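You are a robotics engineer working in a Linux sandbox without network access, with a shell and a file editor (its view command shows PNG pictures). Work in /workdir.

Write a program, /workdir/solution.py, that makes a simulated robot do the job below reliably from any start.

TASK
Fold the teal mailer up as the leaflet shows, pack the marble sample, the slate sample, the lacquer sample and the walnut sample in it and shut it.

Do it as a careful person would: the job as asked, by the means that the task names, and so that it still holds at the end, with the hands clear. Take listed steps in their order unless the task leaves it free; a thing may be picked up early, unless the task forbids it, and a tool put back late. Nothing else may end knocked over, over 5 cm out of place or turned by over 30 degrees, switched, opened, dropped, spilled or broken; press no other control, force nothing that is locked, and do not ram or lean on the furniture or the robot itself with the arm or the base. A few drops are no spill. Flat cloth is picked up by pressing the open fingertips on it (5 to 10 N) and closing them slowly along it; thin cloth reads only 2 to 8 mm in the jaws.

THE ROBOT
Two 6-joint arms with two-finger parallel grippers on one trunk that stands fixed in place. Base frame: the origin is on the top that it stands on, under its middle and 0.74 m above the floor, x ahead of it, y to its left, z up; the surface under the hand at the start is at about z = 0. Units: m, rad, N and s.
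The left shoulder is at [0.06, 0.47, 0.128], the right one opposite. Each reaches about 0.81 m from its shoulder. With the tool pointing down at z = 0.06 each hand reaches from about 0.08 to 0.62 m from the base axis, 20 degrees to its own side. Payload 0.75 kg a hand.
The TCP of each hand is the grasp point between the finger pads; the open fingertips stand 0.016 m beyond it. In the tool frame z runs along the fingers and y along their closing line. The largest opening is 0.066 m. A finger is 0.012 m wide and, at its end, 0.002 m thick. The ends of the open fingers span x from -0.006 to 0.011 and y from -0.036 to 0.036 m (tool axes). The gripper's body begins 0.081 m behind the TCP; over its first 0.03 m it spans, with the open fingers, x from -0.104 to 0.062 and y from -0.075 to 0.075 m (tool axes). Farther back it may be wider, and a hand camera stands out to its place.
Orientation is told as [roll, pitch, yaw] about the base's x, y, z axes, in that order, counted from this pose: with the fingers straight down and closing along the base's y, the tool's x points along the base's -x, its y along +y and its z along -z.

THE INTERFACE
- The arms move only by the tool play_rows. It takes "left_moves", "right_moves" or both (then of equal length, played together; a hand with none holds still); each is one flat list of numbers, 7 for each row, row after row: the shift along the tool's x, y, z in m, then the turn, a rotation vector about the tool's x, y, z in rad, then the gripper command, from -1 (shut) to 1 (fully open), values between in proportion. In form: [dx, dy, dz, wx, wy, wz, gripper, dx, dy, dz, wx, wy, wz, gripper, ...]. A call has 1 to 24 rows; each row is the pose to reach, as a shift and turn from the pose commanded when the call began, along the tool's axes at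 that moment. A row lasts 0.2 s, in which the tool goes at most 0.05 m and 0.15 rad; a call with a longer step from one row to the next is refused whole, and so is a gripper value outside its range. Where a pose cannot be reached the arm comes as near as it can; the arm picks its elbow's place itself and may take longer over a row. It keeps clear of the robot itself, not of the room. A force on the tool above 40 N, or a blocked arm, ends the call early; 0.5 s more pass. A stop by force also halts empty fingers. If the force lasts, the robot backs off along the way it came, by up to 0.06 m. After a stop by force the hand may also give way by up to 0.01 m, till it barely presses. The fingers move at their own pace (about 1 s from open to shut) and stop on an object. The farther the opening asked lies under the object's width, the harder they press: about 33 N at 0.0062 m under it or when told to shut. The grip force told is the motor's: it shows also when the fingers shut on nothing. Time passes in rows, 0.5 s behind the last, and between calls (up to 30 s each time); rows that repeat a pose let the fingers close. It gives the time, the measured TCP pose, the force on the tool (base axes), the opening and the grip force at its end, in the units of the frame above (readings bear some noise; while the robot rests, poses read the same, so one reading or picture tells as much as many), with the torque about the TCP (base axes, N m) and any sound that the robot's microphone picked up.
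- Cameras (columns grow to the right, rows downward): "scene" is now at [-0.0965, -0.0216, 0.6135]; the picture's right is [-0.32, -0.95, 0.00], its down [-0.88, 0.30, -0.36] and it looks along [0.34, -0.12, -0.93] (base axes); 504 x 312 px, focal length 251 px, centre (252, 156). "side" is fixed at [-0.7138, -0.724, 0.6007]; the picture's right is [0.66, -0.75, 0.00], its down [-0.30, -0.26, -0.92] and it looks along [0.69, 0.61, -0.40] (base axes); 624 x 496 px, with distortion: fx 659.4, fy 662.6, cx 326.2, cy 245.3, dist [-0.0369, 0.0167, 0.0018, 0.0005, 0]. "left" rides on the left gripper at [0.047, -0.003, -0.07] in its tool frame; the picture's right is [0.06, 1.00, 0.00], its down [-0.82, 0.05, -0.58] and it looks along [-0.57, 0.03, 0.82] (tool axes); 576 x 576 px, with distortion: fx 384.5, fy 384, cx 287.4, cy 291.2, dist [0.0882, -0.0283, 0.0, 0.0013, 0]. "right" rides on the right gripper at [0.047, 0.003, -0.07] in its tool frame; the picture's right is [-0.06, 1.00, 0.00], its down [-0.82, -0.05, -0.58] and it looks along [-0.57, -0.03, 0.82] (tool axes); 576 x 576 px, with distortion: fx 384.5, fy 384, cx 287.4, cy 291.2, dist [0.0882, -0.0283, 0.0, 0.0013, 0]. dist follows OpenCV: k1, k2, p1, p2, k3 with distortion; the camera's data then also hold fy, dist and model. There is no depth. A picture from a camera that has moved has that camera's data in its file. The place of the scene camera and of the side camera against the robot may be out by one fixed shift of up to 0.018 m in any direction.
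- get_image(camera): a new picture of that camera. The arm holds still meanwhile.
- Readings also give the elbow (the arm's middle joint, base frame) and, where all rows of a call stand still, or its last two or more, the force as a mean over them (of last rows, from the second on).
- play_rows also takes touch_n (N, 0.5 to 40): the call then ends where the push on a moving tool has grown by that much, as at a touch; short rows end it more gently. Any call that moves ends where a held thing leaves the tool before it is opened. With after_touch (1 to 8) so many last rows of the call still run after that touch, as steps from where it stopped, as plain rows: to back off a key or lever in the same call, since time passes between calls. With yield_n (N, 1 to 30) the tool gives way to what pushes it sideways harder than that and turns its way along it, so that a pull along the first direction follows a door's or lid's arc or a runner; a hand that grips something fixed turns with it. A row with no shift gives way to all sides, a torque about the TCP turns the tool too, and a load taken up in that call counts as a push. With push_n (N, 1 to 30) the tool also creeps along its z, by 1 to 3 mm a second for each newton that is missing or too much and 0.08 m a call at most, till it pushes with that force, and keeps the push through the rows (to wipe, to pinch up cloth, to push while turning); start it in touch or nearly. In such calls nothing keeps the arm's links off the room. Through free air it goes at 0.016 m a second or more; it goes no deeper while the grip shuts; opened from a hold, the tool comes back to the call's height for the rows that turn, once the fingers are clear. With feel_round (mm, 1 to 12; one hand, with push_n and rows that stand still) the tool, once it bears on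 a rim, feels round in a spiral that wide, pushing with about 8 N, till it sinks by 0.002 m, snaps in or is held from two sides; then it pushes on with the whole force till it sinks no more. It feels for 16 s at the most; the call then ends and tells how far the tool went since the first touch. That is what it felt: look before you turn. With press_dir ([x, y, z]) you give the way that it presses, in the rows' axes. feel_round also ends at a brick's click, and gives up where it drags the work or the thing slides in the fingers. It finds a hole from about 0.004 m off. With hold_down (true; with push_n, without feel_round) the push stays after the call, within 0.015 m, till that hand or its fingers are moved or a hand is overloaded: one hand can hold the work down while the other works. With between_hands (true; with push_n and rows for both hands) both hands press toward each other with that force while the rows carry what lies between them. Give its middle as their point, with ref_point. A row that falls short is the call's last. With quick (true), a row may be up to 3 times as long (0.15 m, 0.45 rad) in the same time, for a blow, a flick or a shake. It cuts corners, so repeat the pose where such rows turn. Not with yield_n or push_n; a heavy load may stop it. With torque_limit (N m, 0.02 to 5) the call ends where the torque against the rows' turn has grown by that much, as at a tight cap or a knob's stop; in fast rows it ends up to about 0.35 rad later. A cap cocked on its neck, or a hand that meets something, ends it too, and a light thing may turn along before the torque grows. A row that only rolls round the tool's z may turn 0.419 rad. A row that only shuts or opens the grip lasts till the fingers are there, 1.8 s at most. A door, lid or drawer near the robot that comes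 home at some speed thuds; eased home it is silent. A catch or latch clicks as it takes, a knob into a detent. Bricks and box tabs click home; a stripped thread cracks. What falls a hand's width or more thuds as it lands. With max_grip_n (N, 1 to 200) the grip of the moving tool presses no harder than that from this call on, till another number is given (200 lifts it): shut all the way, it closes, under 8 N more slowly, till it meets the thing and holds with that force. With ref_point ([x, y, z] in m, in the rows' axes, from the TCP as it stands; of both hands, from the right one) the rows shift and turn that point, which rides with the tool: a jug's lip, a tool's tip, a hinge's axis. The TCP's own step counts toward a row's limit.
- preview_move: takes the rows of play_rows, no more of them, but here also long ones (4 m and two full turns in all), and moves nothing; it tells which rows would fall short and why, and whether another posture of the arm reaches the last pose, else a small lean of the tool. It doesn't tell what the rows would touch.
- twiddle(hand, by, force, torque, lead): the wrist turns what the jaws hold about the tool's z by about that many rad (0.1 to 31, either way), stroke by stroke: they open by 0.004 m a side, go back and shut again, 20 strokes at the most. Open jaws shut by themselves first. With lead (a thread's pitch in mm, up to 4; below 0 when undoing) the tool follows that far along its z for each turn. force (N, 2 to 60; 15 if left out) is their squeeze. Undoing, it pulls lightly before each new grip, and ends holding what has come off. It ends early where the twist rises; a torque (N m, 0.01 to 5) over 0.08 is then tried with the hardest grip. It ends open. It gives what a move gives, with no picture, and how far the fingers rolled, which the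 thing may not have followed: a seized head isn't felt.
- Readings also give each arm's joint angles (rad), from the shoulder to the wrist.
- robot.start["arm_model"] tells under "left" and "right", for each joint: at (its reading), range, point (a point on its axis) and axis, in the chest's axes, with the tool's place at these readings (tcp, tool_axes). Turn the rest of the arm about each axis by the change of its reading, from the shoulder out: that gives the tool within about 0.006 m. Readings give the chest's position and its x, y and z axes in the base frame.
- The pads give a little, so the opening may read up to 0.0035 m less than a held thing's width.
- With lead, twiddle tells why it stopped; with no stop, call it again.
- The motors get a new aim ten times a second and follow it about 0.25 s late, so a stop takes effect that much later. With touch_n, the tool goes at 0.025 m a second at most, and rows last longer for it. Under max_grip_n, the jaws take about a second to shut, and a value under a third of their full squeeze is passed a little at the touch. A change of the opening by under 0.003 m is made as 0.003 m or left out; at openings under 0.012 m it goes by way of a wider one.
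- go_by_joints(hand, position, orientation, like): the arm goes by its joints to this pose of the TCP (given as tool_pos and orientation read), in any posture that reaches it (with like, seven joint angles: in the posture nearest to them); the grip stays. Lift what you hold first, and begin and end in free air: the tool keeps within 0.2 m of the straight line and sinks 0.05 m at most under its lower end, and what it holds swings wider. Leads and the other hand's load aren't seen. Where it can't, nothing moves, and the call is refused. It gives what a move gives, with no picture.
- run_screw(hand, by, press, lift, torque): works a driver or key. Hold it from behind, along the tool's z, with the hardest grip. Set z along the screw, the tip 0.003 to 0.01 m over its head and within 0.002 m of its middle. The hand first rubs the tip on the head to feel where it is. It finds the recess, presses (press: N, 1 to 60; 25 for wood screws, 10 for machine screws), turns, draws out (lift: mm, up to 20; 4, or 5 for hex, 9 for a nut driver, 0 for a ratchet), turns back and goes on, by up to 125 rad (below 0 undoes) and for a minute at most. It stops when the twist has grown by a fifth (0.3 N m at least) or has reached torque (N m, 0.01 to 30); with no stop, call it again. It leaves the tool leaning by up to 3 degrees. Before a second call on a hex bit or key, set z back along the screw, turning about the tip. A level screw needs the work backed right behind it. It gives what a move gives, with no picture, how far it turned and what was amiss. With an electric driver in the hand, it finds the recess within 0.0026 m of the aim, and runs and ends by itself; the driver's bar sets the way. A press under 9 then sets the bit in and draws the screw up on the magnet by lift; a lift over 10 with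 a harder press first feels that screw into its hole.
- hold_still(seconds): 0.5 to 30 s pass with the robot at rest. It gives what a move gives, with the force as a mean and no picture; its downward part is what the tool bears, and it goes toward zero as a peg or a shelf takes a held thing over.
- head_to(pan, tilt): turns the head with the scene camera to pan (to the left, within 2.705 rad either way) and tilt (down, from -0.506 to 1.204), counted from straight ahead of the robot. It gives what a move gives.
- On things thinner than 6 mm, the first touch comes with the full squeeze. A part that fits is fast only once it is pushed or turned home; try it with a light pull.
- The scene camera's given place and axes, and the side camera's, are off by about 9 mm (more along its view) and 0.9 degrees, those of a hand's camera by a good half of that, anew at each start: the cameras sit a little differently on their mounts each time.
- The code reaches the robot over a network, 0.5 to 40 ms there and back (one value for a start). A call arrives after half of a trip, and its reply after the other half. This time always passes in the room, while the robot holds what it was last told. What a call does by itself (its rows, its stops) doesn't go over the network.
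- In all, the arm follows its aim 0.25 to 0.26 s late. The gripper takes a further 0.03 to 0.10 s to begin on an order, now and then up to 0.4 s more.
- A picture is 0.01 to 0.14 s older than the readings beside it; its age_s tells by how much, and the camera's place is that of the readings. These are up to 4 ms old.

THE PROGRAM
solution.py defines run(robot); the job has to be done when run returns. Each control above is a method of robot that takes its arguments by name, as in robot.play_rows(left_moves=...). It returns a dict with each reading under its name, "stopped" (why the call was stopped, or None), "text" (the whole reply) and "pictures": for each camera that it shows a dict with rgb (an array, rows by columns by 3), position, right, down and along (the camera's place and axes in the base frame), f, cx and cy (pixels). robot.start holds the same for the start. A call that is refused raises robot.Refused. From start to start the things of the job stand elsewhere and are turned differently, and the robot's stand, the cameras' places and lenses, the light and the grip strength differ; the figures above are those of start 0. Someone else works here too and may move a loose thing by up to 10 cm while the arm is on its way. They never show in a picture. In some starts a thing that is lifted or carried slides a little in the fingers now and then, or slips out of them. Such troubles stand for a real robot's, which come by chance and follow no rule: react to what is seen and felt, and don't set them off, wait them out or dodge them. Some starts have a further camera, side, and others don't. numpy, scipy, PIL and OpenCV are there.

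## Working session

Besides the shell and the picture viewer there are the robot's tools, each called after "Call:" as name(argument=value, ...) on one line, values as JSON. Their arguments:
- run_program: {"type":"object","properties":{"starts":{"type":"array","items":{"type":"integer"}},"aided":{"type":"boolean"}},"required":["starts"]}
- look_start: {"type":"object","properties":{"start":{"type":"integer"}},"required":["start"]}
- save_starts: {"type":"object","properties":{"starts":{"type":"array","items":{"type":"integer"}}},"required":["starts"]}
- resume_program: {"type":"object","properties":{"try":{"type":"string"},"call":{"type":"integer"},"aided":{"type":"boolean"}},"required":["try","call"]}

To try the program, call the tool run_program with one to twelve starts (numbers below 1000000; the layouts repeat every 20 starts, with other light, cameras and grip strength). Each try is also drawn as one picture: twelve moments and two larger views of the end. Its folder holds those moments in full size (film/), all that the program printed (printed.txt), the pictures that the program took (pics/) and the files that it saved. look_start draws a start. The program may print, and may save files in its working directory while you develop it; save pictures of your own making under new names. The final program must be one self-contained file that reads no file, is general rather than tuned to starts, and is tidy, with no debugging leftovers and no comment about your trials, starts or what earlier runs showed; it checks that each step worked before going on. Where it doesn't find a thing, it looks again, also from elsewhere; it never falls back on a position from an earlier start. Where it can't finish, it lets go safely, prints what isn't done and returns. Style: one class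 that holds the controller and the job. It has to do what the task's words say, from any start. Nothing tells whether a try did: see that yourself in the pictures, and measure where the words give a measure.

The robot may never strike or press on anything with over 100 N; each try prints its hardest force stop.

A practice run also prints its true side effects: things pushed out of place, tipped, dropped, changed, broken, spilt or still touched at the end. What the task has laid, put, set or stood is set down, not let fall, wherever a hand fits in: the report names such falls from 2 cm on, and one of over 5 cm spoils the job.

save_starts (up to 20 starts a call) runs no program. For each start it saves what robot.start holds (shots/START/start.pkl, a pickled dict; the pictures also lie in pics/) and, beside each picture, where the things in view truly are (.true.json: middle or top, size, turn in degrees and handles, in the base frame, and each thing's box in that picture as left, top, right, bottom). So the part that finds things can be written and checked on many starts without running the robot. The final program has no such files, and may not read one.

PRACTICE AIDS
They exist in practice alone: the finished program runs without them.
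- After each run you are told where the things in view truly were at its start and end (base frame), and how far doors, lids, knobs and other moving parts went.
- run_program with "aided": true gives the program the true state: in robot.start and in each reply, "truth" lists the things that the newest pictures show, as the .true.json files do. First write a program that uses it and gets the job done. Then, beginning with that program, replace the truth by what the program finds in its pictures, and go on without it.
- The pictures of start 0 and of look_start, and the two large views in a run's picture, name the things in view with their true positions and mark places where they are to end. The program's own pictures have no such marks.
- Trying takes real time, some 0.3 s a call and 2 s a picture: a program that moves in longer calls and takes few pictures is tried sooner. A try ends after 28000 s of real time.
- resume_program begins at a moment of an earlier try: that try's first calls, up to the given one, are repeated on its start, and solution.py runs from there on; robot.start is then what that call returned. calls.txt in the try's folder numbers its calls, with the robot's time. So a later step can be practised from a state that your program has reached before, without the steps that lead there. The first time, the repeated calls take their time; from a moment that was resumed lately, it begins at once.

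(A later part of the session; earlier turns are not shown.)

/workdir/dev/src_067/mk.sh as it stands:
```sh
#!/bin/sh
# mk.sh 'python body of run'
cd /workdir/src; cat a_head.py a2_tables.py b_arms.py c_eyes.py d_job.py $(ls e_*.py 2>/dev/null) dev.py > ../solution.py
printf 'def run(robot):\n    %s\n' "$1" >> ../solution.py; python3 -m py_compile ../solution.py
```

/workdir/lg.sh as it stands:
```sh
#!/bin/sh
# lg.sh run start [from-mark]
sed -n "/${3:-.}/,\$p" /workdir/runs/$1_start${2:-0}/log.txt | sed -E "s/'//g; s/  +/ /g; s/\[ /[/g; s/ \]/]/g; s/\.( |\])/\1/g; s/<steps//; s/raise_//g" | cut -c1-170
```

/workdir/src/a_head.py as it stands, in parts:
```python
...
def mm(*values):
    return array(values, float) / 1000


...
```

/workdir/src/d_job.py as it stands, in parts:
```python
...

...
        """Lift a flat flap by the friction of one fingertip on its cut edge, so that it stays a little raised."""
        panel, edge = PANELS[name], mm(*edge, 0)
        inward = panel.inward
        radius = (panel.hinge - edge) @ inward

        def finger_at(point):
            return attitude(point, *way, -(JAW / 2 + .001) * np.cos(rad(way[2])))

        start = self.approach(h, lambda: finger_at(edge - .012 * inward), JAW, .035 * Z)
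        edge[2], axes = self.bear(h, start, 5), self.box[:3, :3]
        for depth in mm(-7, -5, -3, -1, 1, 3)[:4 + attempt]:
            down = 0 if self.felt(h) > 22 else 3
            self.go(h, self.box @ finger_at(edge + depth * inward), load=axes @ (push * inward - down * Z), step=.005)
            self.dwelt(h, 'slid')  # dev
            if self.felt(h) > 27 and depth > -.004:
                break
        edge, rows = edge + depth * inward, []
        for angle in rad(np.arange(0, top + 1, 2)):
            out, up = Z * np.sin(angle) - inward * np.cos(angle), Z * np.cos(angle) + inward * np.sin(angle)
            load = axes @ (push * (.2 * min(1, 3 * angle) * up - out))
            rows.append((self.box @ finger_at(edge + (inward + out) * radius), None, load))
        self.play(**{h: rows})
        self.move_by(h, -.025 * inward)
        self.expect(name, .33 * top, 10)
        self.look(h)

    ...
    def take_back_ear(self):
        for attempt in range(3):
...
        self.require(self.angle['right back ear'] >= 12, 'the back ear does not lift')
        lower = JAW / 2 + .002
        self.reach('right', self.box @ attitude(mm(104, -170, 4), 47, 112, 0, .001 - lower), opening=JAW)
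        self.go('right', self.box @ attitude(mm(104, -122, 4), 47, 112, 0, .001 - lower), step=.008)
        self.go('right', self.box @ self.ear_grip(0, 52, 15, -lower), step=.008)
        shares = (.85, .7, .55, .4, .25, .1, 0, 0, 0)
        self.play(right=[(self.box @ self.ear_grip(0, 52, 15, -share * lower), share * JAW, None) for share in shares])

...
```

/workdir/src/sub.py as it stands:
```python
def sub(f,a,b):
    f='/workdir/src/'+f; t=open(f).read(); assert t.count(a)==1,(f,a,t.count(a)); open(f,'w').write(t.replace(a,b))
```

Call:
resume_program(try="067_start1", call=143, aided=true)

```text
start 1: the program ran to its end; ended at 303 s after 74 calls; force stops 0; side effects: mailer right side is still touched; picture: runs/069_start1/film.png
truly, at the start (base frame, m): teal mailer middle [0.065, 0.177, 0.002], turned -85.0 degrees; marble sample middle [0.039, -0.116, 0.014], turned -92.0 degrees; teal mailer inside top [0.069, 0.177, 0.003], turned -85.0 degrees; slate sample middle [0.126, -0.202, 0.014], turned -92.0 degrees; lacquer sample middle [0.033, -0.194, 0.014], turned -98.0 degrees; walnut sample middle [0.133, -0.124, 0.014], turned -98.0 degrees; teal mailer right lid wing middle [0.258, 0.081, 0.002], turned to 0.0 degrees (shut 90.0, open 0.0); teal mailer tuck flap middle [0.336, 0.198, 0.002], turned to -0.0 degrees (shut 90.0, open 0.0); teal mailer lid middle [0.249, 0.191, 0.002], turned to -0.0 degrees (shut 90.0, open 0.0); teal mailer right back ear middle [0.166, 0.062, 0.002], turned to 0.0 degrees (shut 90.0, open 0.0); mailer leaflet middle [0.532, 0.238, 0.133], turned -100.0 degrees; blue pyjama top middle [0.324, -0.4, 0.029], its own corners (two of the hem, then the upper outer ends) [[0.372, -0.42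, 0.002], [0.306, -0.414, 0.001], [0.238, -0.42, 0.001], [0.389, -0.362, 0.001]], the middle of its top edge [0.269, -0.385, 0.022], 20% lying open; teal mailer back wall middle [0.158, 0.184, 0.002], turned to -0.0 degrees (shut 90.0, open 0.0); sample board middle [0.083, -0.159, 0.005], turned -95.0 degrees; teal mailer right wall top middle [0.078, 0.012, 0.002], turned to 0.0 degrees (shut 90.0, open 0.0); teal mailer right outer wall middle [0.075, 0.047, 0.002], turned to 0.0 degrees (shut 90.0, open 0.0)
truly, at the end (base frame, m): teal mailer middle [0.256, 0.2, 0.002], turned -91.0 degrees; marble sample middle [0.039, -0.116, 0.014], turned -92.0 degrees; teal mailer inside top [0.26, 0.2, 0.003], turned -91.0 degrees; slate sample middle [0.126, -0.202, 0.014], turned -92.0 degrees; lacquer sample middle [0.033, -0.194, 0.014], turned -98.0 degrees; walnut sample middle [0.133, -0.124, 0.014], turned -98.0 degrees; teal mailer right outer wall middle [0.254, 0.07, 0.002], turned to 0.1 degrees (shut 90.0, open 0.0); teal mailer right wall top middle [0.253, 0.036, 0.002], turned to 0.2 degrees (shut 90.0, open 0.0); teal mailer right back ear middle [0.309, 0.079, 0.033], turned to 21.9 degrees (shut 90.0, open 0.0); teal mailer right inner wall middle [0.252, 0.001, 0.002], turned to 0.0 degrees (shut 90.0, open 0.0); teal mailer right front ear middle [0.185, 0.08, 0.031], turned to -13.1 degrees (shut 90.0, open 0.0); teal mailer front wall middle [0.194, 0.202, 0.033], turned to 87.8 degrees (shut 90.0, open 0.0); teal mailer right lid wing middle [0.331, 0.088, 0.124], turned to 0.1 degrees (shut 90.0, open 0.0); teal mailer back wall middle [0.322, 0.199, 0.033], turned to 82.9 degrees (shut 90.0, open 0.0); teal mailer lid middle [0.333, 0.199,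 0.124], turned to -0.4 degrees (shut 90.0, open 0.0); teal mailer left front ear middle [0.19, 0.323, 0.032], turned to -13.1 degrees (shut 90.0, open 0.0)
truly, parts that move: teal mailer right lid wing turns from 90 (shut) to 0 (open) degrees: 0 at the start, 0 to 0.1 on the way, 0.1 at the end; teal mailer tuck flap turns from 90 (shut) to 0 (open) degrees: -0 at the start, -0 to -0 on the way, -0 at the end; teal mailer lid turns from 90 (shut) to 0 (open) degrees: -0 at the start, -0.4 to -0 on the way, -0.4 at the end; teal mailer right back ear turns from 90 (shut) to 0 (open) degrees: 0 at the start, 0 to 22.2 on the way, 21.9 at the end; teal mailer back wall turns from 90 (shut) to 0 (open) degrees: -0 at the start, -0 to 87.8 on the way, 82.9 at the end; teal mailer right wall top turns from 90 (shut) to 0 (open) degrees: 0 at the start, 0 to 0.2 on the way, 0.2 at the end; teal mailer right outer wall turns from 90 (shut) to 0 (open) degrees: 0 at the start, 0 to 0.3 on the way, 0.1 at the end; teal mailer front wall turns from 90 (shut) to 0 (open) degrees: -0 at the start, -0 to 148.7 on the way, 87.8 at the end
```

```bash
cd /workdir; ./lg.sh 069 1; grep -c go_by runs/069_start1/calls.txt
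```

```text
L 145 slide<front_wall [249 206 0] e [-4.2 3.1 0.4] s80 bwa 83(+0) 
L 153 approach<press_on [249 205 0] e [-4.5 2.8 0.4] s79 r75 
 bear bear<press_on z 0.3 r tip [3 -112 4.6] err [-0.5 -0 -0] F 24 w 0.0
L 166 approach<pry [249 205 0] e [-5 2.6 0.4] s75 l81 
 bear bear<pry z -0.7 l tip [-117.8 -71.7 26.9] err [0.1 -0 0.2] F 12 w 64.0
 at 173 slid l tip [-109.3 -72.6 28.3] err [0.7 1.5 1.3] F 14 w 65.5
 at 174 slid l tip [-106.1 -71.9 28.3] err [1.8 2.1 1.3] F 14 w 65.5
 at 175 slid l tip [-106 -71.9 28] err [-0.1 2.1 1.1] F 16 w 65.1
 at 176 slid l tip [-105.8 -71.9 28.1] err [-1.9 2.1 1.1] F 15 w 65.5
L 181 pry<front_wall [249 205 0] e [-5.5 2.4 0.7] s71 l81 
L 184 approach<pry [249 205 0] e [-5.4 2.6 0.7] s77 l83 
 bear bear<pry z -0.3 l tip [-117.8 -71.1 27.2] err [-0.1 0.1 0] F 12 w 63.7
 at 188 slid l tip [-108.2 -72.9 28.3] err [1.8 1.1 0.9] F 13 w 65.5
 at 189 slid l tip [-105.9 -73.1 28.3] err [2 0.9 0.8] F 10 w 65.5
 at 190 slid l tip [-105.8 -73.1 28.3] err [0.1 0.9 0.8] F 12 w 65.5
 at 191 slid l tip [-105.7 -73.1 28.4] err [-1.7 0.9 0.9] F 12 w 65.8
 at 192 slid l tip [-105.6 -73.1 28.4] err [-3.6 1 1] F 13 w 65.8
L 197 pry<front_wall [250 204 0] e [-5.3 2.8 0.2] s76 l85 fwa 16(-1) 
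 at 211 front wall l tip [-18.6 -73.8 31.1] err [1.6 -0.7 -1.1] F 5 w 0.0
L 215 front_wall [251 203 -1] e [-5.4 2.8 0.5] s73 l76 rfe -13(-0) fwa 88(-1) lfe -13(-2) 
MARK the_front_wall call 216 t 302.1
MARK take_the_hands_away call 217 t 303.2
The mailer is packed and shut.
3
```

```bash
cd /workdir/src; python3 - <<'E'
from sub import sub
sub('d_job.py',"def pry(self, h, name, edge, way, push, top, attempt):","def pry(self, h, name, edge, way, push, top, deepest):")
sub('d_job.py',"for depth in mm(-7, -5, -3, -1, 1, 3)[:4 + attempt]:","for depth in mm(*range(-7, deepest + 1, 2)):")
sub('d_job.py',"""        for attempt in range(3):
            if self.angle['right back ear'] < 12:
                self.pry('right', 'right back ear', (92, -151), (49, 112, 0), 5, 52, attempt)""","""        for depth in (-1, 1, 3):
            if self.angle['right back ear'] < 12:
                self.pry('right', 'right back ear', (92, -151), (49, 112, 0), 5, 52, depth)""")
sub('d_job.py',"""        for attempt in range(3):
            if self.angle[name] < 7:
                self.pry('left', name, (-123, -72), (54, -6, 180), 9, 50, attempt)""","""        for depth in (1, 3, 5):
            if self.angle[name] < 7:
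                self.pry('left', name, (-123, -72), (54, -6, 180), 9, 50, depth)""")
sub('d_job.py',"""            for attempt in range(3):
                if self.angle[inner] < 12:
                    self.pry(h, inner, (-22, sign * 228), (49, -90 * sign, 90 + 90 * sign), 5, 64, attempt)""","""            for depth in (-1, 1, 3):
                if self.angle[inner] < 12:
                    self.pry(h, inner, (-22, sign * 228), (49, -90 * sign, 90 + 90 * sign), 5, 64, depth)""")
E
./mk.sh "Dev(robot).go_on()"; OMP_NUM_THREADS=1 python3 fake.py 9 | grep -v "^L\|^B" | tail -12
```

```text
JOINTS by_joints<approach [ 1.2  0.3  2.   1.2 -0.1 -0.8]
JOINTS by_joints<approach [ 1.2  0.3  1.9  1.1  0.1 -0.3]
JOINTS by_joints<approach [1.2 0.4 1.8 0.9 0.2 0.1]
Trying to shut the lid: the lid does not stay shut.
Not done: shut the lid.
time 1059
```

Call:
run_program(starts=[0,8,9,10,11,13,14,15,16,17,18,19], aided=true)

```text
start 0: the program ran to its end; ended at 1129 s after 790 calls; force stops 1, the hardest at 40 N; side effects: none; picture: runs/070_start0/film.png
truly, at the start (base frame, m): teal mailer middle [0.125, 0.146, 0.002], turned -92.0 degrees; marble sample middle [0.141, -0.23, 0.014], turned 179.0 degrees; teal mailer inside top [0.129, 0.146, 0.003], turned -92.0 degrees; slate sample middle [0.056, -0.318, 0.014], turned 179.0 degrees; lacquer sample middle [0.063, -0.225, 0.014], turned 173.0 degrees; walnut sample middle [0.134, -0.324, 0.014], turned 173.0 degrees; fingertip towel middle [0.454, 0.679, 0.019], its own corners [[0.475, 0.755, 0.003], [0.546, 0.674, 0.003], [0.334, 0.617, 0.003], [0.465, 0.736, 0.029]], 33% lying open; teal mailer left lid wing middle [0.315, 0.249, 0.002], turned to 0.0 degrees (shut 90.0, open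 0.0); blue pyjama top middle [0.324, -0.4, 0.029], its own corners (two of the hem, then the upper outer ends) [[0.372, -0.42, 0.002], [0.306, -0.414, 0.001], [0.238, -0.42, 0.001], [0.389, -0.362, 0.001]], the middle of its top edge [0.269, -0.385, 0.022], 20% lying open; fingertip towel middle [0.28, 0.71, 0.023], its own corners [[0.336, 0.695, 0.003], [0.292, 0.608, 0.003], [0.227, 0.621, 0.003], [0.358, 0.745, 0.003]], 27% lying open; teal mailer left back ear middle [0.222, 0.265, 0.002], turned to 0.0 degrees (shut 90.0, open 0.0); teal mailer left inner wall middle [0.133, 0.345, 0.002], turned to 0.0 degrees (shut 90.0, open 0.0); teal mailer left wall top middle [0.132, 0.311, 0.002], turned to 0.0 degrees (shut 90.0, open 0.0); sample board middle [0.098, -0.274, 0.005], turned 176.0 degrees; teal mailer left outer wall middle [0.13, 0.276, 0.002], turned to 0.0 degrees (shut 90.0, open 0.0); teal mailer tuck flap middle [0.397, 0.135, 0.002], turned to -0.0 degrees (shut 90.0, open 0.0)
truly, at the end (base frame, m): teal mailer middle [0.243, 0.073, 0.002], turned -89.0 degrees; marble sample middle [0.276, 0.111, 0.011], turned 1.0 degrees; teal mailer inside top [0.247, 0.073, 0.003], turned -89.0 degrees; slate sample middle [0.278, 0.039, 0.011], turned -89.0 degrees; lacquer sample middle [0.219, 0.108, 0.011], turned 2.0 degrees; walnut sample middle [0.221, 0.036, 0.011], turned 3.0 degrees; blue pyjama top middle [0.323, -0.4, 0.028], its own corners (two of the hem, then the upper outer ends) [[0.372, -0.42, 0.002], [0.306, -0.414, 0.001], [0.238, -0.42, 0.001], [0.389, -0.362, 0.001]], the middle of its top edge [0.269, -0.382, 0.021], 20% lying open; teal mailer left wall top middle [0.241, 0.168, 0.065], turned to 80.5 degrees (shut 90.0, open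 0.0); teal mailer left back ear middle [0.274, 0.169, 0.031], turned to 89.6 degrees (shut 90.0, open 0.0); teal mailer left outer wall middle [0.241, 0.171, 0.033], turned to 89.6 degrees (shut 90.0, open 0.0); teal mailer left inner wall middle [0.241, 0.164, 0.035], turned to 98.8 degrees (shut 90.0, open 0.0); teal mailer left lid wing middle [0.241, 0.16, 0.039], turned to 89.1 degrees (shut 90.0, open 0.0); fingertip towel middle [0.28, 0.71, 0.023], its own corners [[0.336, 0.695, 0.003], [0.292, 0.608, 0.003], [0.227, 0.621, 0.003], [0.358, 0.745, 0.003]], 27% lying open; sample board middle [0.098, -0.274, 0.005], turned 176.0 degrees; teal mailer left front ear middle [0.206, 0.167, 0.032], turned to 89.5 degrees (shut 90.0, open 0.0); fingertip towel middle [0.454, 0.679, 0.019], its own corners [[0.475, 0.755, 0.003], [0.546, 0.674, 0.003], [0.334, 0.617, 0.003], [0.465, 0.736, 0.029]], 33% lying open
truly, parts that move: teal mailer left lid wing turns from 90 (shut) to 0 (open) degrees: 0 at the start, 0 to 156.1 on the way, 89.1 at the end; teal mailer left back ear turns from 90 (shut) to 0 (open) degrees: 0 at the start, -17.2 to 156.1 on the way, 89.6 at the end; teal mailer left inner wall turns from 90 (shut) to 0 (open) degrees: 0 at the start, -0.1 to 118.2 on the way, 98.8 at the end; teal mailer left wall top turns from 90 (shut) to 0 (open) degrees: 0 at the start, -0.1 to 98.4 on the way, 80.5 at the end; teal mailer left outer wall turns from 90 (shut) to 0 (open) degrees: 0 at the start, -0.1 to 90.4 on the way, 89.6 at the end; teal mailer tuck flap turns from 90 (shut) to 0 (open) degrees: -0 at the start, -1.9 to 121.8 on the way, 88.6 at the end; teal mailer right back ear turns from 90 (shut) to 0 (open) degrees: 0 at the start, -37.2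 to 154.5 on the way, 89.6 at the end; teal mailer right outer wall turns from 90 (shut) to 0 (open) degrees: 0 at the start, -0.1 to 91 on the way, 89.6 at the end

start 8: the program ran to its end; ended at 1121 s after 765 calls; force stops 0; side effects: none; picture: runs/070_start8/film.png
truly, at the start (base frame, m): teal mailer middle [0.07, 0.159, 0.002], turned -90.0 degrees; marble sample middle [0.123, -0.212, 0.014], turned 163.0 degrees; teal mailer inside top [0.074, 0.159, 0.003], turned -90.0 degrees; slate sample middle [0.017, -0.272, 0.014], turned 163.0 degrees; lacquer sample middle [0.05, -0.184, 0.014], turned 157.0 degrees; walnut sample middle [0.09, -0.3, 0.014], turned 157.0 degrees; teal mailer right lid wing middle [0.255, 0.049, 0.002], turned to 0.0 degrees (shut 90.0, open 0.0); teal mailer right back ear middle [0.162, 0.037, 0.002], turned to 0.0 degrees (shut 90.0, open 0.0); teal mailer lid middle [0.254, 0.159, 0.002], turned to -0.0 degrees (shut 90.0, open 0.0); teal mailer tuck flap middle [0.342, 0.159, 0.002], turned to -0.0 degrees (shut 90.0, open 0.0); teal mailer back wall middle [0.163, 0.159, 0.002], turned to -0.0 degrees (shut 90.0, open 0.0); teal mailer right wall top middle [0.07, -0.006, 0.002], turned to 0.0 degrees (shut 90.0, open 0.0); teal mailer right inner wall middle [0.07, -0.04, 0.002], turned to 0.0 degrees (shut 90.0, open 0.0); teal mailer right outer wall middle [0.07, 0.029, 0.002], turned to 0.0 degrees (shut 90.0, open 0.0); blue pyjama top middle [0.324, -0.4, 0.029], its own corners (two of the hem, then the upper outer ends) [[0.372, -0.42, 0.002], [0.306, -0.414, 0.001], [0.238, -0.42, 0.001], [0.389, -0.362, 0.001]], the middle of its top edge [0.269, -0.385, 0.022], 20% lying open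; mailer leaflet middle [0.525, 0.18, 0.133], turned -98.0 degrees
truly, at the end (base frame, m): teal mailer middle [0.238, 0.064, 0.002], turned -88.0 degrees; marble sample middle [0.274, 0.104, 0.011], turned 6.0 degrees; teal mailer inside top [0.242, 0.064, 0.003], turned -88.0 degrees; slate sample middle [0.276, 0.03, 0.011], turned 2.0 degrees; lacquer sample middle [0.219, 0.101, 0.011], turned -178.0 degrees; walnut sample middle [0.218, 0.028, 0.011], turned -178.0 degrees; blue pyjama top middle [0.324, -0.4, 0.029], its own corners (two of the hem, then the upper outer ends) [[0.372, -0.42, 0.002], [0.306, -0.414, 0.001], [0.238, -0.42, 0.001], [0.389, -0.362, 0.001]], the middle of its top edge [0.269, -0.385, 0.022], 20% lying open; teal mailer left wall top middle [0.235, 0.159, 0.065], turned to 80.4 degrees (shut 90.0, open 0.0); teal mailer left back ear middle [0.268, 0.16, 0.031], turned to 89.6 degrees (shut 90.0, open 0.0); teal mailer left outer wall middle [0.235, 0.163, 0.033], turned to 89.6 degrees (shut 90.0, open 0.0); fingertip towel middle [0.28, 0.71, 0.023], its own corners [[0.336, 0.695, 0.003], [0.292, 0.608, 0.003], [0.227, 0.621, 0.003], [0.358, 0.745, 0.003]], 27% lying open; teal mailer left inner wall middle [0.235, 0.156, 0.035], turned to 98.9 degrees (shut 90.0, open 0.0); teal mailer left lid wing middle [0.235, 0.152, 0.039], turned to 89.1 degrees (shut 90.0, open 0.0); fingertip towel middle [0.454, 0.679, 0.019], its own corners [[0.475, 0.755, 0.003], [0.546, 0.674, 0.003], [0.334, 0.617, 0.003], [0.464, 0.736, 0.029]], 33% lying open; teal mailer left front ear middle [0.2, 0.158, 0.032], turned to 89.5 degrees (shut 90.0, open 0.0); mailer leaflet middle [0.525, 0.18, 0.133], turned -98.0 degrees
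truly, parts that move: teal mailer right lid wing turns from 90 (shut) to 0 (open) degrees: 0 at the start, 0 to 156.6 on the way, 89.1 at the end; teal mailer right back ear turns from 90 (shut) to 0 (open) degrees: 0 at the start, -35.5 to 156.4 on the way, 89.6 at the end; teal mailer lid turns from 90 (shut) to 0 (open) degrees: -0 at the start, -6.5 to 91.1 on the way, 91 at the end; teal mailer tuck flap turns from 90 (shut) to 0 (open) degrees: -0 at the start, -1.3 to 122.5 on the way, 88.6 at the end; teal mailer back wall turns from 90 (shut) to 0 (open) degrees: -0 at the start, -0 to 149.6 on the way, 91.2 at the end; teal mailer right wall top turns from 90 (shut) to 0 (open) degrees: 0 at the start, -0.8 to 98.3 on the way, 79.8 at the end; teal mailer right inner wall turns from 90 (shut) to 0 (open) degrees: 0 at the start, 0 to 123.3 on the way, 99.5 at the end; teal mailer right outer wall turns from 90 (shut) to 0 (open) degrees: 0 at the start, -0.1 to 90.6 on the way, 89.6 at the end

start 9: the program ran to its end; ended at 1127 s after 781 calls; force stops 0; side effects: none; picture: runs/070_start9/film.png
truly, at the start (base frame, m): teal mailer middle [0.108, 0.172, 0.002], turned -79.0 degrees; marble sample middle [0.089, -0.131, 0.014], turned -77.0 degrees; teal mailer inside top [0.112, 0.173, 0.003], turned -79.0 degrees; slate sample middle [0.195, -0.192, 0.014], turned -77.0 degrees; lacquer sample middle [0.102, -0.208, 0.014], turned -83.0 degrees; walnut sample middle [0.182, -0.116, 0.014], turned -83.0 degrees; teal mailer right lid wing middle [0.312, 0.099, 0.002], turned to 0.0 degrees (shut 90.0, open 0.0); teal mailer lid middle [0.289, 0.208, 0.002], turned to -0.0 degrees (shut 90.0, open 0.0); teal mailer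 right back ear middle [0.222, 0.07, 0.002], turned to 0.0 degrees (shut 90.0, open 0.0); mailer leaflet middle [0.55, 0.104, 0.133], turned -99.0 degrees; teal mailer tuck flap middle [0.376, 0.224, 0.002], turned to -0.0 degrees (shut 90.0, open 0.0); teal mailer back wall middle [0.2, 0.19, 0.002], turned to -0.0 degrees (shut 90.0, open 0.0); blue pyjama top middle [0.324, -0.4, 0.029], its own corners (two of the hem, then the upper outer ends) [[0.372, -0.42, 0.002], [0.306, -0.414, 0.001], [0.238, -0.42, 0.001], [0.389, -0.362, 0.001]], the middle of its top edge [0.269, -0.385, 0.022], 20% lying open; teal mailer right outer wall middle [0.134, 0.044, 0.002], turned to 0.0 degrees (shut 90.0, open 0.0); teal mailer right wall top middle [0.14, 0.01, 0.002], turned to 0.0 degrees (shut 90.0, open 0.0); teal mailer left lid wing middle [0.269, 0.316, 0.002], turned to 0.0 degrees (shut 90.0, open 0.0)
truly, at the end (base frame, m): teal mailer middle [0.238, 0.07, 0.002], turned -90.0 degrees; marble sample middle [0.273, 0.11, 0.011], turned 180.0 degrees; teal mailer inside top [0.242, 0.07, 0.003], turned -90.0 degrees; slate sample middle [0.269, 0.035, 0.011], turned -177.0 degrees; lacquer sample middle [0.219, 0.106, 0.011], turned 180.0 degrees; walnut sample middle [0.218, 0.036, 0.011], turned 0.0 degrees; blue pyjama top middle [0.324, -0.4, 0.029], its own corners (two of the hem, then the upper outer ends) [[0.372, -0.42, 0.002], [0.306, -0.414, 0.001], [0.238, -0.42, 0.001], [0.389, -0.362, 0.001]], the middle of its top edge [0.269, -0.385, 0.022], 20% lying open; teal mailer left wall top middle [0.239, 0.165, 0.065], turned to 81.0 degrees (shut 90.0, open 0.0); fingertip towel middle [0.28, 0.71, 0.023], its own corners [[0.336, 0.695, 0.003],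 [0.292, 0.608, 0.003], [0.227, 0.621, 0.003], [0.358, 0.745, 0.003]], 27% lying open; teal mailer left back ear middle [0.273, 0.164, 0.031], turned to 89.6 degrees (shut 90.0, open 0.0); teal mailer left outer wall middle [0.239, 0.168, 0.033], turned to 89.6 degrees (shut 90.0, open 0.0); fingertip towel middle [0.454, 0.679, 0.019], its own corners [[0.475, 0.755, 0.003], [0.546, 0.674, 0.003], [0.334, 0.617, 0.003], [0.464, 0.736, 0.029]], 33% lying open; teal mailer left inner wall middle [0.239, 0.161, 0.035], turned to 98.3 degrees (shut 90.0, open 0.0); teal mailer left lid wing middle [0.239, 0.157, 0.039], turned to 89.1 degrees (shut 90.0, open 0.0); teal mailer left front ear middle [0.205, 0.165, 0.032], turned to 89.5 degrees (shut 90.0, open 0.0); sample board middle [0.142, -0.162, 0.005], turned -80.0 degrees
truly, parts that move: teal mailer right lid wing turns from 90 (shut) to 0 (open) degrees: 0 at the start, 0 to 156.4 on the way, 89.1 at the end; teal mailer lid turns from 90 (shut) to 0 (open) degrees: -0 at the start, -5.8 to 91 on the way, 91 at the end; teal mailer right back ear turns from 90 (shut) to 0 (open) degrees: 0 at the start, -35.2 to 153.2 on the way, 89.6 at the end; teal mailer tuck flap turns from 90 (shut) to 0 (open) degrees: -0 at the start, -1.2 to 121.1 on the way, 88.6 at the end; teal mailer back wall turns from 90 (shut) to 0 (open) degrees: -0 at the start, -0 to 149.6 on the way, 91.2 at the end; teal mailer right outer wall turns from 90 (shut) to 0 (open) degrees: 0 at the start, -0.1 to 90.9 on the way, 89.7 at the end; teal mailer right wall top turns from 90 (shut) to 0 (open) degrees: 0 at the start, 0 to 97.9 on the way, 79.7 at the end; teal mailer left lid wing turns from 90 (shut) to 0 (open) degrees: 0 at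 the start, 0 to 155.8 on the way, 89.1 at the end

start 10: the program ran to its end; ended at 1242 s after 859 calls; force stops 0; side effects: none; picture: runs/070_start10/film.png
truly, at the start (base frame, m): teal mailer middle [0.126, 0.152, 0.002], turned -103.0 degrees; marble sample middle [0.125, -0.174, 0.014], turned -155.0 degrees; teal mailer inside top [0.13, 0.151, 0.003], turned -103.0 degrees; slate sample middle [0.088, -0.29, 0.014], turned -155.0 degrees; lacquer sample middle [0.053, -0.203, 0.014], turned -161.0 degrees; walnut sample middle [0.16, -0.261, 0.014], turned -161.0 degrees; teal mailer right lid wing middle [0.282, 0.003, 0.002], turned to 0.0 degrees (shut 90.0, open 0.0); teal mailer right back ear middle [0.188, 0.012, 0.002], turned to 0.0 degrees (shut 90.0, open 0.0); teal mailer lid middle [0.306, 0.111, 0.002], turned to -0.0 degrees (shut 90.0, open 0.0); blue pyjama top middle [0.324, -0.4, 0.029], its own corners (two of the hem, then the upper outer ends) [[0.372, -0.42, 0.002], [0.306, -0.414, 0.001], [0.238, -0.42, 0.001], [0.389, -0.362, 0.001]], the middle of its top edge [0.269, -0.385, 0.022], 20% lying open; teal mailer tuck flap middle [0.391, 0.092, 0.002], turned to -0.0 degrees (shut 90.0, open 0.0); teal mailer back wall middle [0.217, 0.131, 0.002], turned to -0.0 degrees (shut 90.0, open 0.0); teal mailer right outer wall middle [0.097, 0.025, 0.002], turned to 0.0 degrees (shut 90.0, open 0.0); teal mailer right wall top middle [0.089, -0.009, 0.002], turned to 0.0 degrees (shut 90.0, open 0.0); teal mailer right inner wall middle [0.082, -0.042, 0.002], turned to 0.0 degrees (shut 90.0, open 0.0); mailer leaflet middle [0.538, 0.097, 0.133], turned -89.0 degrees
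truly, at the end (base frame, m): teal mailer middle [0.235, 0.064, 0.002], turned -90.0 degrees; marble sample middle [0.273, 0.102, 0.011], turned 179.0 degrees; teal mailer inside top [0.239, 0.064, 0.003], turned -90.0 degrees; slate sample middle [0.272, 0.029, 0.011], turned 5.0 degrees; lacquer sample middle [0.213, 0.101, 0.011], turned -180.0 degrees; walnut sample middle [0.219, 0.028, 0.011], turned 0.0 degrees; blue pyjama top middle [0.324, -0.4, 0.029], its own corners (two of the hem, then the upper outer ends) [[0.372, -0.42, 0.002], [0.306, -0.414, 0.001], [0.238, -0.42, 0.001], [0.389, -0.362, 0.001]], the middle of its top edge [0.269, -0.385, 0.022], 20% lying open; teal mailer left wall top middle [0.235, 0.159, 0.065], turned to 80.9 degrees (shut 90.0, open 0.0); teal mailer left back ear middle [0.268, 0.159, 0.031], turned to 89.6 degrees (shut 90.0, open 0.0); teal mailer left outer wall middle [0.235, 0.163, 0.033], turned to 89.6 degrees (shut 90.0, open 0.0); fingertip towel middle [0.28, 0.71, 0.023], its own corners [[0.336, 0.695, 0.003], [0.292, 0.608, 0.003], [0.227, 0.621, 0.003], [0.358, 0.745, 0.003]], 27% lying open; teal mailer left inner wall middle [0.235, 0.156, 0.035], turned to 98.4 degrees (shut 90.0, open 0.0); teal mailer left lid wing middle [0.235, 0.152, 0.039], turned to 89.1 degrees (shut 90.0, open 0.0); fingertip towel middle [0.454, 0.679, 0.019], its own corners [[0.475, 0.755, 0.003], [0.546, 0.674, 0.003], [0.334, 0.617, 0.003], [0.465, 0.736, 0.029]], 33% lying open; teal mailer left front ear middle [0.2, 0.159, 0.032], turned to 89.5 degrees (shut 90.0, open 0.0); sample board middle [0.107, -0.232, 0.005], turned -158.0 degrees
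truly, parts that move: teal mailer right lid wing turns from 90 (shut) to 0 (open) degrees: 0 at the start, 0 to 157.9 on the way, 89.1 at the end; teal mailer right back ear turns from 90 (shut) to 0 (open) degrees: 0 at the start, -34.1 to 155.9 on the way, 89.6 at the end; teal mailer lid turns from 90 (shut) to 0 (open) degrees: -0 at the start, -5.8 to 91 on the way, 91 at the end; teal mailer tuck flap turns from 90 (shut) to 0 (open) degrees: -0 at the start, -1.1 to 122.5 on the way, 88.6 at the end; teal mailer back wall turns from 90 (shut) to 0 (open) degrees: -0 at the start, -0 to 149.1 on the way, 91.2 at the end; teal mailer right outer wall turns from 90 (shut) to 0 (open) degrees: 0 at the start, -0.1 to 90.8 on the way, 89.6 at the end; teal mailer right wall top turns from 90 (shut) to 0 (open) degrees: 0 at the start, -0.7 to 98.4 on the way, 82.4 at the end; teal mailer right inner wall turns from 90 (shut) to 0 (open) degrees: 0 at the start, 0 to 111.4 on the way, 96.9 at the end

start 11: the program ran to its end; ended at 928 s after 696 calls; force stops 0; side effects: none; picture: runs/070_start11/film.png
truly, at the start (base frame, m): teal mailer middle [0.132, 0.177, 0.002], turned -106.0 degrees; marble sample middle [0.065, -0.29, 0.014], turned -20.0 degrees; teal mailer inside top [0.136, 0.175, 0.003], turned -106.0 degrees; slate sample middle [0.174, -0.235, 0.014], turned -20.0 degrees; lacquer sample middle [0.137, -0.321, 0.014], turned -26.0 degrees; walnut sample middle [0.102, -0.204, 0.014], turned -26.0 degrees; blue pyjama top middle [0.324, -0.4, 0.029], its own corners (two of the hem, then the upper outer ends) [[0.372, -0.42, 0.002], [0.306, -0.414, 0.001], [0.238, -0.42, 0.001], [0.389, -0.362, 0.001]], the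 middle of its top edge [0.269, -0.385, 0.022], 20% lying open; fingertip towel middle [0.454, 0.679, 0.019], its own corners [[0.475, 0.755, 0.003], [0.546, 0.674, 0.003], [0.334, 0.617, 0.003], [0.465, 0.736, 0.029]], 33% lying open; teal mailer left inner wall middle [0.188, 0.368, 0.002], turned to 0.0 degrees (shut 90.0, open 0.0); sample board middle [0.119, -0.262, 0.005], turned -23.0 degrees; fingertip towel middle [0.28, 0.71, 0.023], its own corners [[0.336, 0.695, 0.003], [0.292, 0.608, 0.003], [0.227, 0.621, 0.003], [0.358, 0.745, 0.003]], 27% lying open; teal mailer left lid wing middle [0.341, 0.23, 0.002], turned to 0.0 degrees (shut 90.0, open 0.0); teal mailer left back ear middle [0.254, 0.268, 0.002], turned to 0.0 degrees (shut 90.0, open 0.0); teal mailer left wall top middle [0.178, 0.335, 0.002], turned to 0.0 degrees (shut 90.0, open 0.0); teal mailer left outer wall middle [0.169, 0.301, 0.002], turned to 0.0 degrees (shut 90.0, open 0.0); mailer leaflet middle [0.557, 0.12, 0.133], turned -100.0 degrees
truly, at the end (base frame, m): teal mailer middle [0.237, 0.066, 0.002], turned -90.0 degrees; marble sample middle [0.273, 0.102, 0.011], turned 4.0 degrees; teal mailer inside top [0.241, 0.066, 0.003], turned -90.0 degrees; slate sample middle [0.277, 0.031, 0.011], turned 0.0 degrees; lacquer sample middle [0.137, -0.321, 0.014], turned -26.0 degrees; walnut sample middle [0.102, -0.204, 0.014], turned -26.0 degrees; blue pyjama top middle [0.322, -0.399, 0.027], its own corners (two of the hem, then the upper outer ends) [[0.372, -0.42, 0.002], [0.306, -0.414, 0.001], [0.238, -0.42, 0.001], [0.389, -0.362, 0.001]], the middle of its top edge [0.267, -0.381, 0.019], 21% lying open; teal mailer left lid wing middle [0.3, 0.177, 0.125], turned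 to 0.3 degrees (shut 90.0, open 0.0); teal mailer left wall top middle [0.237, 0.162, 0.065], turned to 80.6 degrees (shut 90.0, open 0.0); teal mailer left back ear middle [0.272, 0.161, 0.032], turned to 89.5 degrees (shut 90.0, open 0.0); teal mailer left outer wall middle [0.237, 0.165, 0.033], turned to 89.6 degrees (shut 90.0, open 0.0); teal mailer left inner wall middle [0.237, 0.158, 0.035], turned to 98.6 degrees (shut 90.0, open 0.0); fingertip towel middle [0.28, 0.71, 0.023], its own corners [[0.336, 0.695, 0.003], [0.292, 0.608, 0.003], [0.227, 0.621, 0.003], [0.358, 0.745, 0.003]], 27% lying open; teal mailer left front ear middle [0.203, 0.161, 0.032], turned to 89.5 degrees (shut 90.0, open 0.0); fingertip towel middle [0.454, 0.679, 0.019], its own corners [[0.475, 0.755, 0.003], [0.546, 0.674, 0.003], [0.334, 0.617, 0.003], [0.465, 0.736, 0.029]], 33% lying open; sample board middle [0.12, -0.262, 0.005], turned -23.0 degrees
truly, parts that move: teal mailer left inner wall turns from 90 (shut) to 0 (open) degrees: 0 at the start, 0 to 113.9 on the way, 98.6 at the end; teal mailer left lid wing turns from 90 (shut) to 0 (open) degrees: 0 at the start, 0 to 0.4 on the way, 0.3 at the end; teal mailer left back ear turns from 90 (shut) to 0 (open) degrees: 0 at the start, -13 to 157 on the way, 89.5 at the end; teal mailer left wall top turns from 90 (shut) to 0 (open) degrees: 0 at the start, -0.4 to 92.2 on the way, 80.6 at the end; teal mailer left outer wall turns from 90 (shut) to 0 (open) degrees: 0 at the start, -0.1 to 90.5 on the way, 89.6 at the end; teal mailer right back ear turns from 90 (shut) to 0 (open) degrees: 0 at the start, -31.5 to 155 on the way, 89.5 at the end; teal mailer back wall turns from 90 (shut) to 0 (open) degrees: -0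 at the start, -0 to 148.3 on the way, 89.3 at the end; teal mailer right outer wall turns from 90 (shut) to 0 (open) degrees: 0 at the start, -0.1 to 90.7 on the way, 89.6 at the end

start 13: the program ran to its end; ended at 885 s after 599 calls; force stops 3, the hardest at 40 N; side effects: none; picture: runs/070_start13/film.png
truly, at the start (base frame, m): teal mailer middle [0.139, 0.148, 0.002], turned -106.0 degrees; marble sample middle [0.068, -0.225, 0.014], turned -120.0 degrees; teal mailer inside top [0.143, 0.147, 0.003], turned -106.0 degrees; slate sample middle [0.105, -0.341, 0.014], turned -120.0 degrees; lacquer sample middle [0.025, -0.29, 0.014], turned -126.0 degrees; walnut sample middle [0.147, -0.276, 0.014], turned -126.0 degrees; teal mailer right lid wing middle [0.288, -0.008, 0.002], turned to 0.0 degrees (shut 90.0, open 0.0); teal mailer right back ear middle [0.195, 0.005, 0.002], turned to 0.0 degrees (shut 90.0, open 0.0); teal mailer lid middle [0.317, 0.098, 0.002], turned to -0.0 degrees (shut 90.0, open 0.0); teal mailer tuck flap middle [0.401, 0.075, 0.002], turned to -0.0 degrees (shut 90.0, open 0.0); teal mailer back wall middle [0.229, 0.123, 0.002], turned to -0.0 degrees (shut 90.0, open 0.0); teal mailer right outer wall middle [0.104, 0.023, 0.002], turned to 0.0 degrees (shut 90.0, open 0.0); teal mailer right wall top middle [0.095, -0.011, 0.002], turned to 0.0 degrees (shut 90.0, open 0.0); mailer leaflet middle [0.558, 0.026, 0.133], turned -86.0 degrees; teal mailer right inner wall middle [0.086, -0.044, 0.002], turned to 0.0 degrees (shut 90.0, open 0.0); teal mailer left lid wing middle [0.348, 0.204, 0.002], turned to 0.0 degrees (shut 90.0, open 0.0)
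truly, at the end (base frame, m): teal mailer middle [0.276, 0.19, 0.002], turned -90.0 degrees; marble sample middle [0.068, -0.225, 0.014], turned -120.0 degrees; teal mailer inside top [0.28, 0.19, 0.003], turned -90.0 degrees; slate sample middle [0.105, -0.341, 0.014], turned -120.0 degrees; lacquer sample middle [0.025, -0.29, 0.014], turned -126.0 degrees; walnut sample middle [0.147, -0.276, 0.014], turned -126.0 degrees; teal mailer left lid wing middle [0.354, 0.3, 0.124], turned to 0.1 degrees (shut 90.0, open 0.0); blue pyjama top middle [0.324, -0.4, 0.029], its own corners (two of the hem, then the upper outer ends) [[0.372, -0.42, 0.002], [0.306, -0.414, 0.001], [0.238, -0.42, 0.001], [0.389, -0.362, 0.001]], the middle of its top edge [0.269, -0.385, 0.022], 20% lying open; teal mailer left inner wall middle [0.277, 0.389, 0.002], turned to -0.0 degrees (shut 90.0, open 0.0); teal mailer left back ear middle [0.349, 0.311, 0.031], turned to -15.7 degrees (shut 90.0, open 0.0); teal mailer left wall top middle [0.277, 0.355, 0.002], turned to -0.1 degrees (shut 90.0, open 0.0); teal mailer left front ear middle [0.208, 0.312, 0.032], turned to -12.4 degrees (shut 90.0, open 0.0); teal mailer left outer wall middle [0.277, 0.32, 0.002], turned to 0.3 degrees (shut 90.0, open 0.0); teal mailer tuck flap middle [0.364, 0.19, 0.211], turned to -0.8 degrees (shut 90.0, open 0.0); teal mailer lid middle [0.353, 0.19, 0.124], turned to 0.3 degrees (shut 90.0, open 0.0); teal mailer back wall middle [0.342, 0.19, 0.033], turned to 82.6 degrees (shut 90.0, open 0.0)
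truly, parts that move: teal mailer right lid wing turns from 90 (shut) to 0 (open) degrees: 0 at the start, 0 to 4.2 on the way, 1 at the end; teal mailer right back ear turns from 90 (shut) to 0 (open) degrees: 0 at the start, -36.6 to 155.5 on the way, 86.7 at the end; teal mailer lid turns from 90 (shut) to 0 (open) degrees: -0 at the start, -6.5 to 1.5 on the way, 0.3 at the end; teal mailer tuck flap turns from 90 (shut) to 0 (open) degrees: -0 at the start, -1.3 to 0.6 on the way, -0.8 at the end; teal mailer back wall turns from 90 (shut) to 0 (open) degrees: -0 at the start, -0 to 149.6 on the way, 82.6 at the end; teal mailer right outer wall turns from 90 (shut) to 0 (open) degrees: 0 at the start, -0.1 to 91.2 on the way, 52.3 at the end; teal mailer right wall top turns from 90 (shut) to 0 (open) degrees: 0 at the start, -1.1 to 71.7 on the way, 39.4 at the end; teal mailer right inner wall turns from 90 (shut) to 0 (open) degrees: 0 at the start, 0 to 125.4 on the way, 73.6 at the end

start 14: the program ran to its end; ended at 1159 s after 782 calls; force stops 0; side effects: none; picture: runs/070_start14/film.png
truly, at the start (base frame, m): teal mailer middle [0.101, 0.172, 0.002], turned -92.0 degrees; marble sample middle [0.121, -0.168, 0.014], turned -151.0 degrees; teal mailer inside top [0.105, 0.172, 0.003], turned -92.0 degrees; slate sample middle [0.093, -0.287, 0.014], turned -151.0 degrees; lacquer sample middle [0.051, -0.202, 0.014], turned -157.0 degrees; walnut sample middle [0.163, -0.252, 0.014], turned -157.0 degrees; blue pyjama top middle [0.324, -0.4, 0.029], its own corners (two of the hem, then the upper outer ends) [[0.372, -0.42, 0.002], [0.306, -0.414, 0.001], [0.238, -0.42, 0.001], [0.389, -0.362, 0.001]], the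 middle of its top edge [0.269, -0.385, 0.022], 20% lying open; fingertip towel middle [0.454, 0.679, 0.019], its own corners [[0.475, 0.755, 0.003], [0.546, 0.674, 0.003], [0.334, 0.617, 0.003], [0.464, 0.736, 0.029]], 33% lying open; sample board middle [0.107, -0.227, 0.005], turned -154.0 degrees; teal mailer left lid wing middle [0.29, 0.276, 0.002], turned to 0.0 degrees (shut 90.0, open 0.0); fingertip towel middle [0.28, 0.71, 0.023], its own corners [[0.336, 0.695, 0.003], [0.292, 0.608, 0.003], [0.227, 0.621, 0.003], [0.358, 0.745, 0.003]], 27% lying open; mailer leaflet middle [0.539, 0.18, 0.133], turned -85.0 degrees; teal mailer left back ear middle [0.197, 0.291, 0.002], turned to 0.0 degrees (shut 90.0, open 0.0); teal mailer left inner wall middle [0.107, 0.371, 0.002], turned to 0.0 degrees (shut 90.0, open 0.0); teal mailer tuck flap middle [0.373, 0.163, 0.002], turned to -0.0 degrees (shut 90.0, open 0.0); teal mailer left wall top middle [0.106, 0.336, 0.002], turned to 0.0 degrees (shut 90.0, open 0.0)
truly, at the end (base frame, m): teal mailer middle [0.239, 0.067, 0.002], turned -90.0 degrees; marble sample middle [0.278, 0.104, 0.011], turned -180.0 degrees; teal mailer inside top [0.243, 0.067, 0.003], turned -90.0 degrees; slate sample middle [0.276, 0.032, 0.011], turned 0.0 degrees; lacquer sample middle [0.22, 0.102, 0.011], turned 180.0 degrees; walnut sample middle [0.223, 0.033, 0.011], turned 1.0 degrees; blue pyjama top middle [0.324, -0.4, 0.029], its own corners (two of the hem, then the upper outer ends) [[0.372, -0.42, 0.002], [0.306, -0.414, 0.001], [0.238, -0.42, 0.001], [0.389, -0.362, 0.001]], the middle of its top edge [0.269, -0.385, 0.022], 20% lying open; teal mailer left wall top middle [0.238, 0.163, 0.065], turned to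 82.8 degrees (shut 90.0, open 0.0); teal mailer left back ear middle [0.272, 0.163, 0.031], turned to 89.6 degrees (shut 90.0, open 0.0); teal mailer left outer wall middle [0.238, 0.166, 0.033], turned to 89.6 degrees (shut 90.0, open 0.0); teal mailer left inner wall middle [0.238, 0.159, 0.034], turned to 96.5 degrees (shut 90.0, open 0.0); teal mailer left lid wing middle [0.239, 0.155, 0.039], turned to 89.1 degrees (shut 90.0, open 0.0); fingertip towel middle [0.28, 0.71, 0.023], its own corners [[0.336, 0.695, 0.003], [0.292, 0.608, 0.003], [0.227, 0.621, 0.003], [0.358, 0.745, 0.003]], 27% lying open; teal mailer left front ear middle [0.204, 0.162, 0.032], turned to 89.5 degrees (shut 90.0, open 0.0); fingertip towel middle [0.454, 0.679, 0.019], its own corners [[0.475, 0.755, 0.003], [0.546, 0.674, 0.003], [0.334, 0.617, 0.003], [0.464, 0.736, 0.029]], 33% lying open; sample board middle [0.107, -0.226, 0.005], turned -154.0 degrees
truly, parts that move: teal mailer left lid wing turns from 90 (shut) to 0 (open) degrees: 0 at the start, 0 to 156.6 on the way, 89.1 at the end; teal mailer left back ear turns from 90 (shut) to 0 (open) degrees: 0 at the start, -14.7 to 155 on the way, 89.6 at the end; teal mailer left inner wall turns from 90 (shut) to 0 (open) degrees: 0 at the start, -0.1 to 112.8 on the way, 96.5 at the end; teal mailer tuck flap turns from 90 (shut) to 0 (open) degrees: -0 at the start, -1.4 to 120.8 on the way, 88.6 at the end; teal mailer left wall top turns from 90 (shut) to 0 (open) degrees: 0 at the start, -0.6 to 98.2 on the way, 82.8 at the end; teal mailer right outer wall turns from 90 (shut) to 0 (open) degrees: 0 at the start, -0.1 to 90.5 on the way, 89.6 at the end; teal mailer right back ear turns from 90 (shut) to 0 (open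) degrees: 0 at the start, -34.3 to 157.8 on the way, 89.6 at the end; teal mailer back wall turns from 90 (shut) to 0 (open) degrees: -0 at the start, -0 to 149 on the way, 91.2 at the end

start 15: the program ran to its end; ended at 1170 s after 799 calls; force stops 0; side effects: none; picture: runs/070_start15/film.png
truly, at the start (base frame, m): teal mailer middle [0.112, 0.177, 0.002], turned -117.0 degrees; marble sample middle [0.001, -0.223, 0.014], turned -75.0 degrees; teal mailer inside top [0.115, 0.175, 0.003], turned -117.0 degrees; slate sample middle [0.109, -0.279, 0.014], turned -75.0 degrees; lacquer sample middle [0.017, -0.299, 0.014], turned -81.0 degrees; walnut sample middle [0.093, -0.203, 0.014], turned -81.0 degrees; fingertip towel middle [0.454, 0.679, 0.019], its own corners [[0.475, 0.755, 0.003], [0.546, 0.674, 0.003], [0.334, 0.617, 0.003], [0.464, 0.736, 0.029]], 33% lying open; blue pyjama top middle [0.324, -0.4, 0.029], its own corners (two of the hem, then the upper outer ends) [[0.372, -0.42, 0.002], [0.306, -0.414, 0.001], [0.238, -0.42, 0.001], [0.389, -0.362, 0.001]], the middle of its top edge [0.269, -0.385, 0.022], 20% lying open; teal mailer left inner wall middle [0.201, 0.355, 0.002], turned to 0.0 degrees (shut 90.0, open 0.0); fingertip towel middle [0.28, 0.71, 0.023], its own corners [[0.336, 0.695, 0.003], [0.292, 0.608, 0.003], [0.227, 0.621, 0.003], [0.358, 0.745, 0.003]], 27% lying open; teal mailer left wall top middle [0.186, 0.324, 0.002], turned to 0.0 degrees (shut 90.0, open 0.0); teal mailer left back ear middle [0.249, 0.245, 0.002], turned to 0.0 degrees (shut 90.0, open 0.0); teal mailer left outer wall middle [0.17, 0.293, 0.002], turned to 0.0 degrees (shut 90.0, open 0.0); teal mailer left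 lid wing middle [0.327, 0.193, 0.002], turned to 0.0 degrees (shut 90.0, open 0.0); mailer leaflet middle [0.533, 0.171, 0.133], turned -74.0 degrees; teal mailer left front ear middle [0.085, 0.328, 0.002], turned to -0.0 degrees (shut 90.0, open 0.0)
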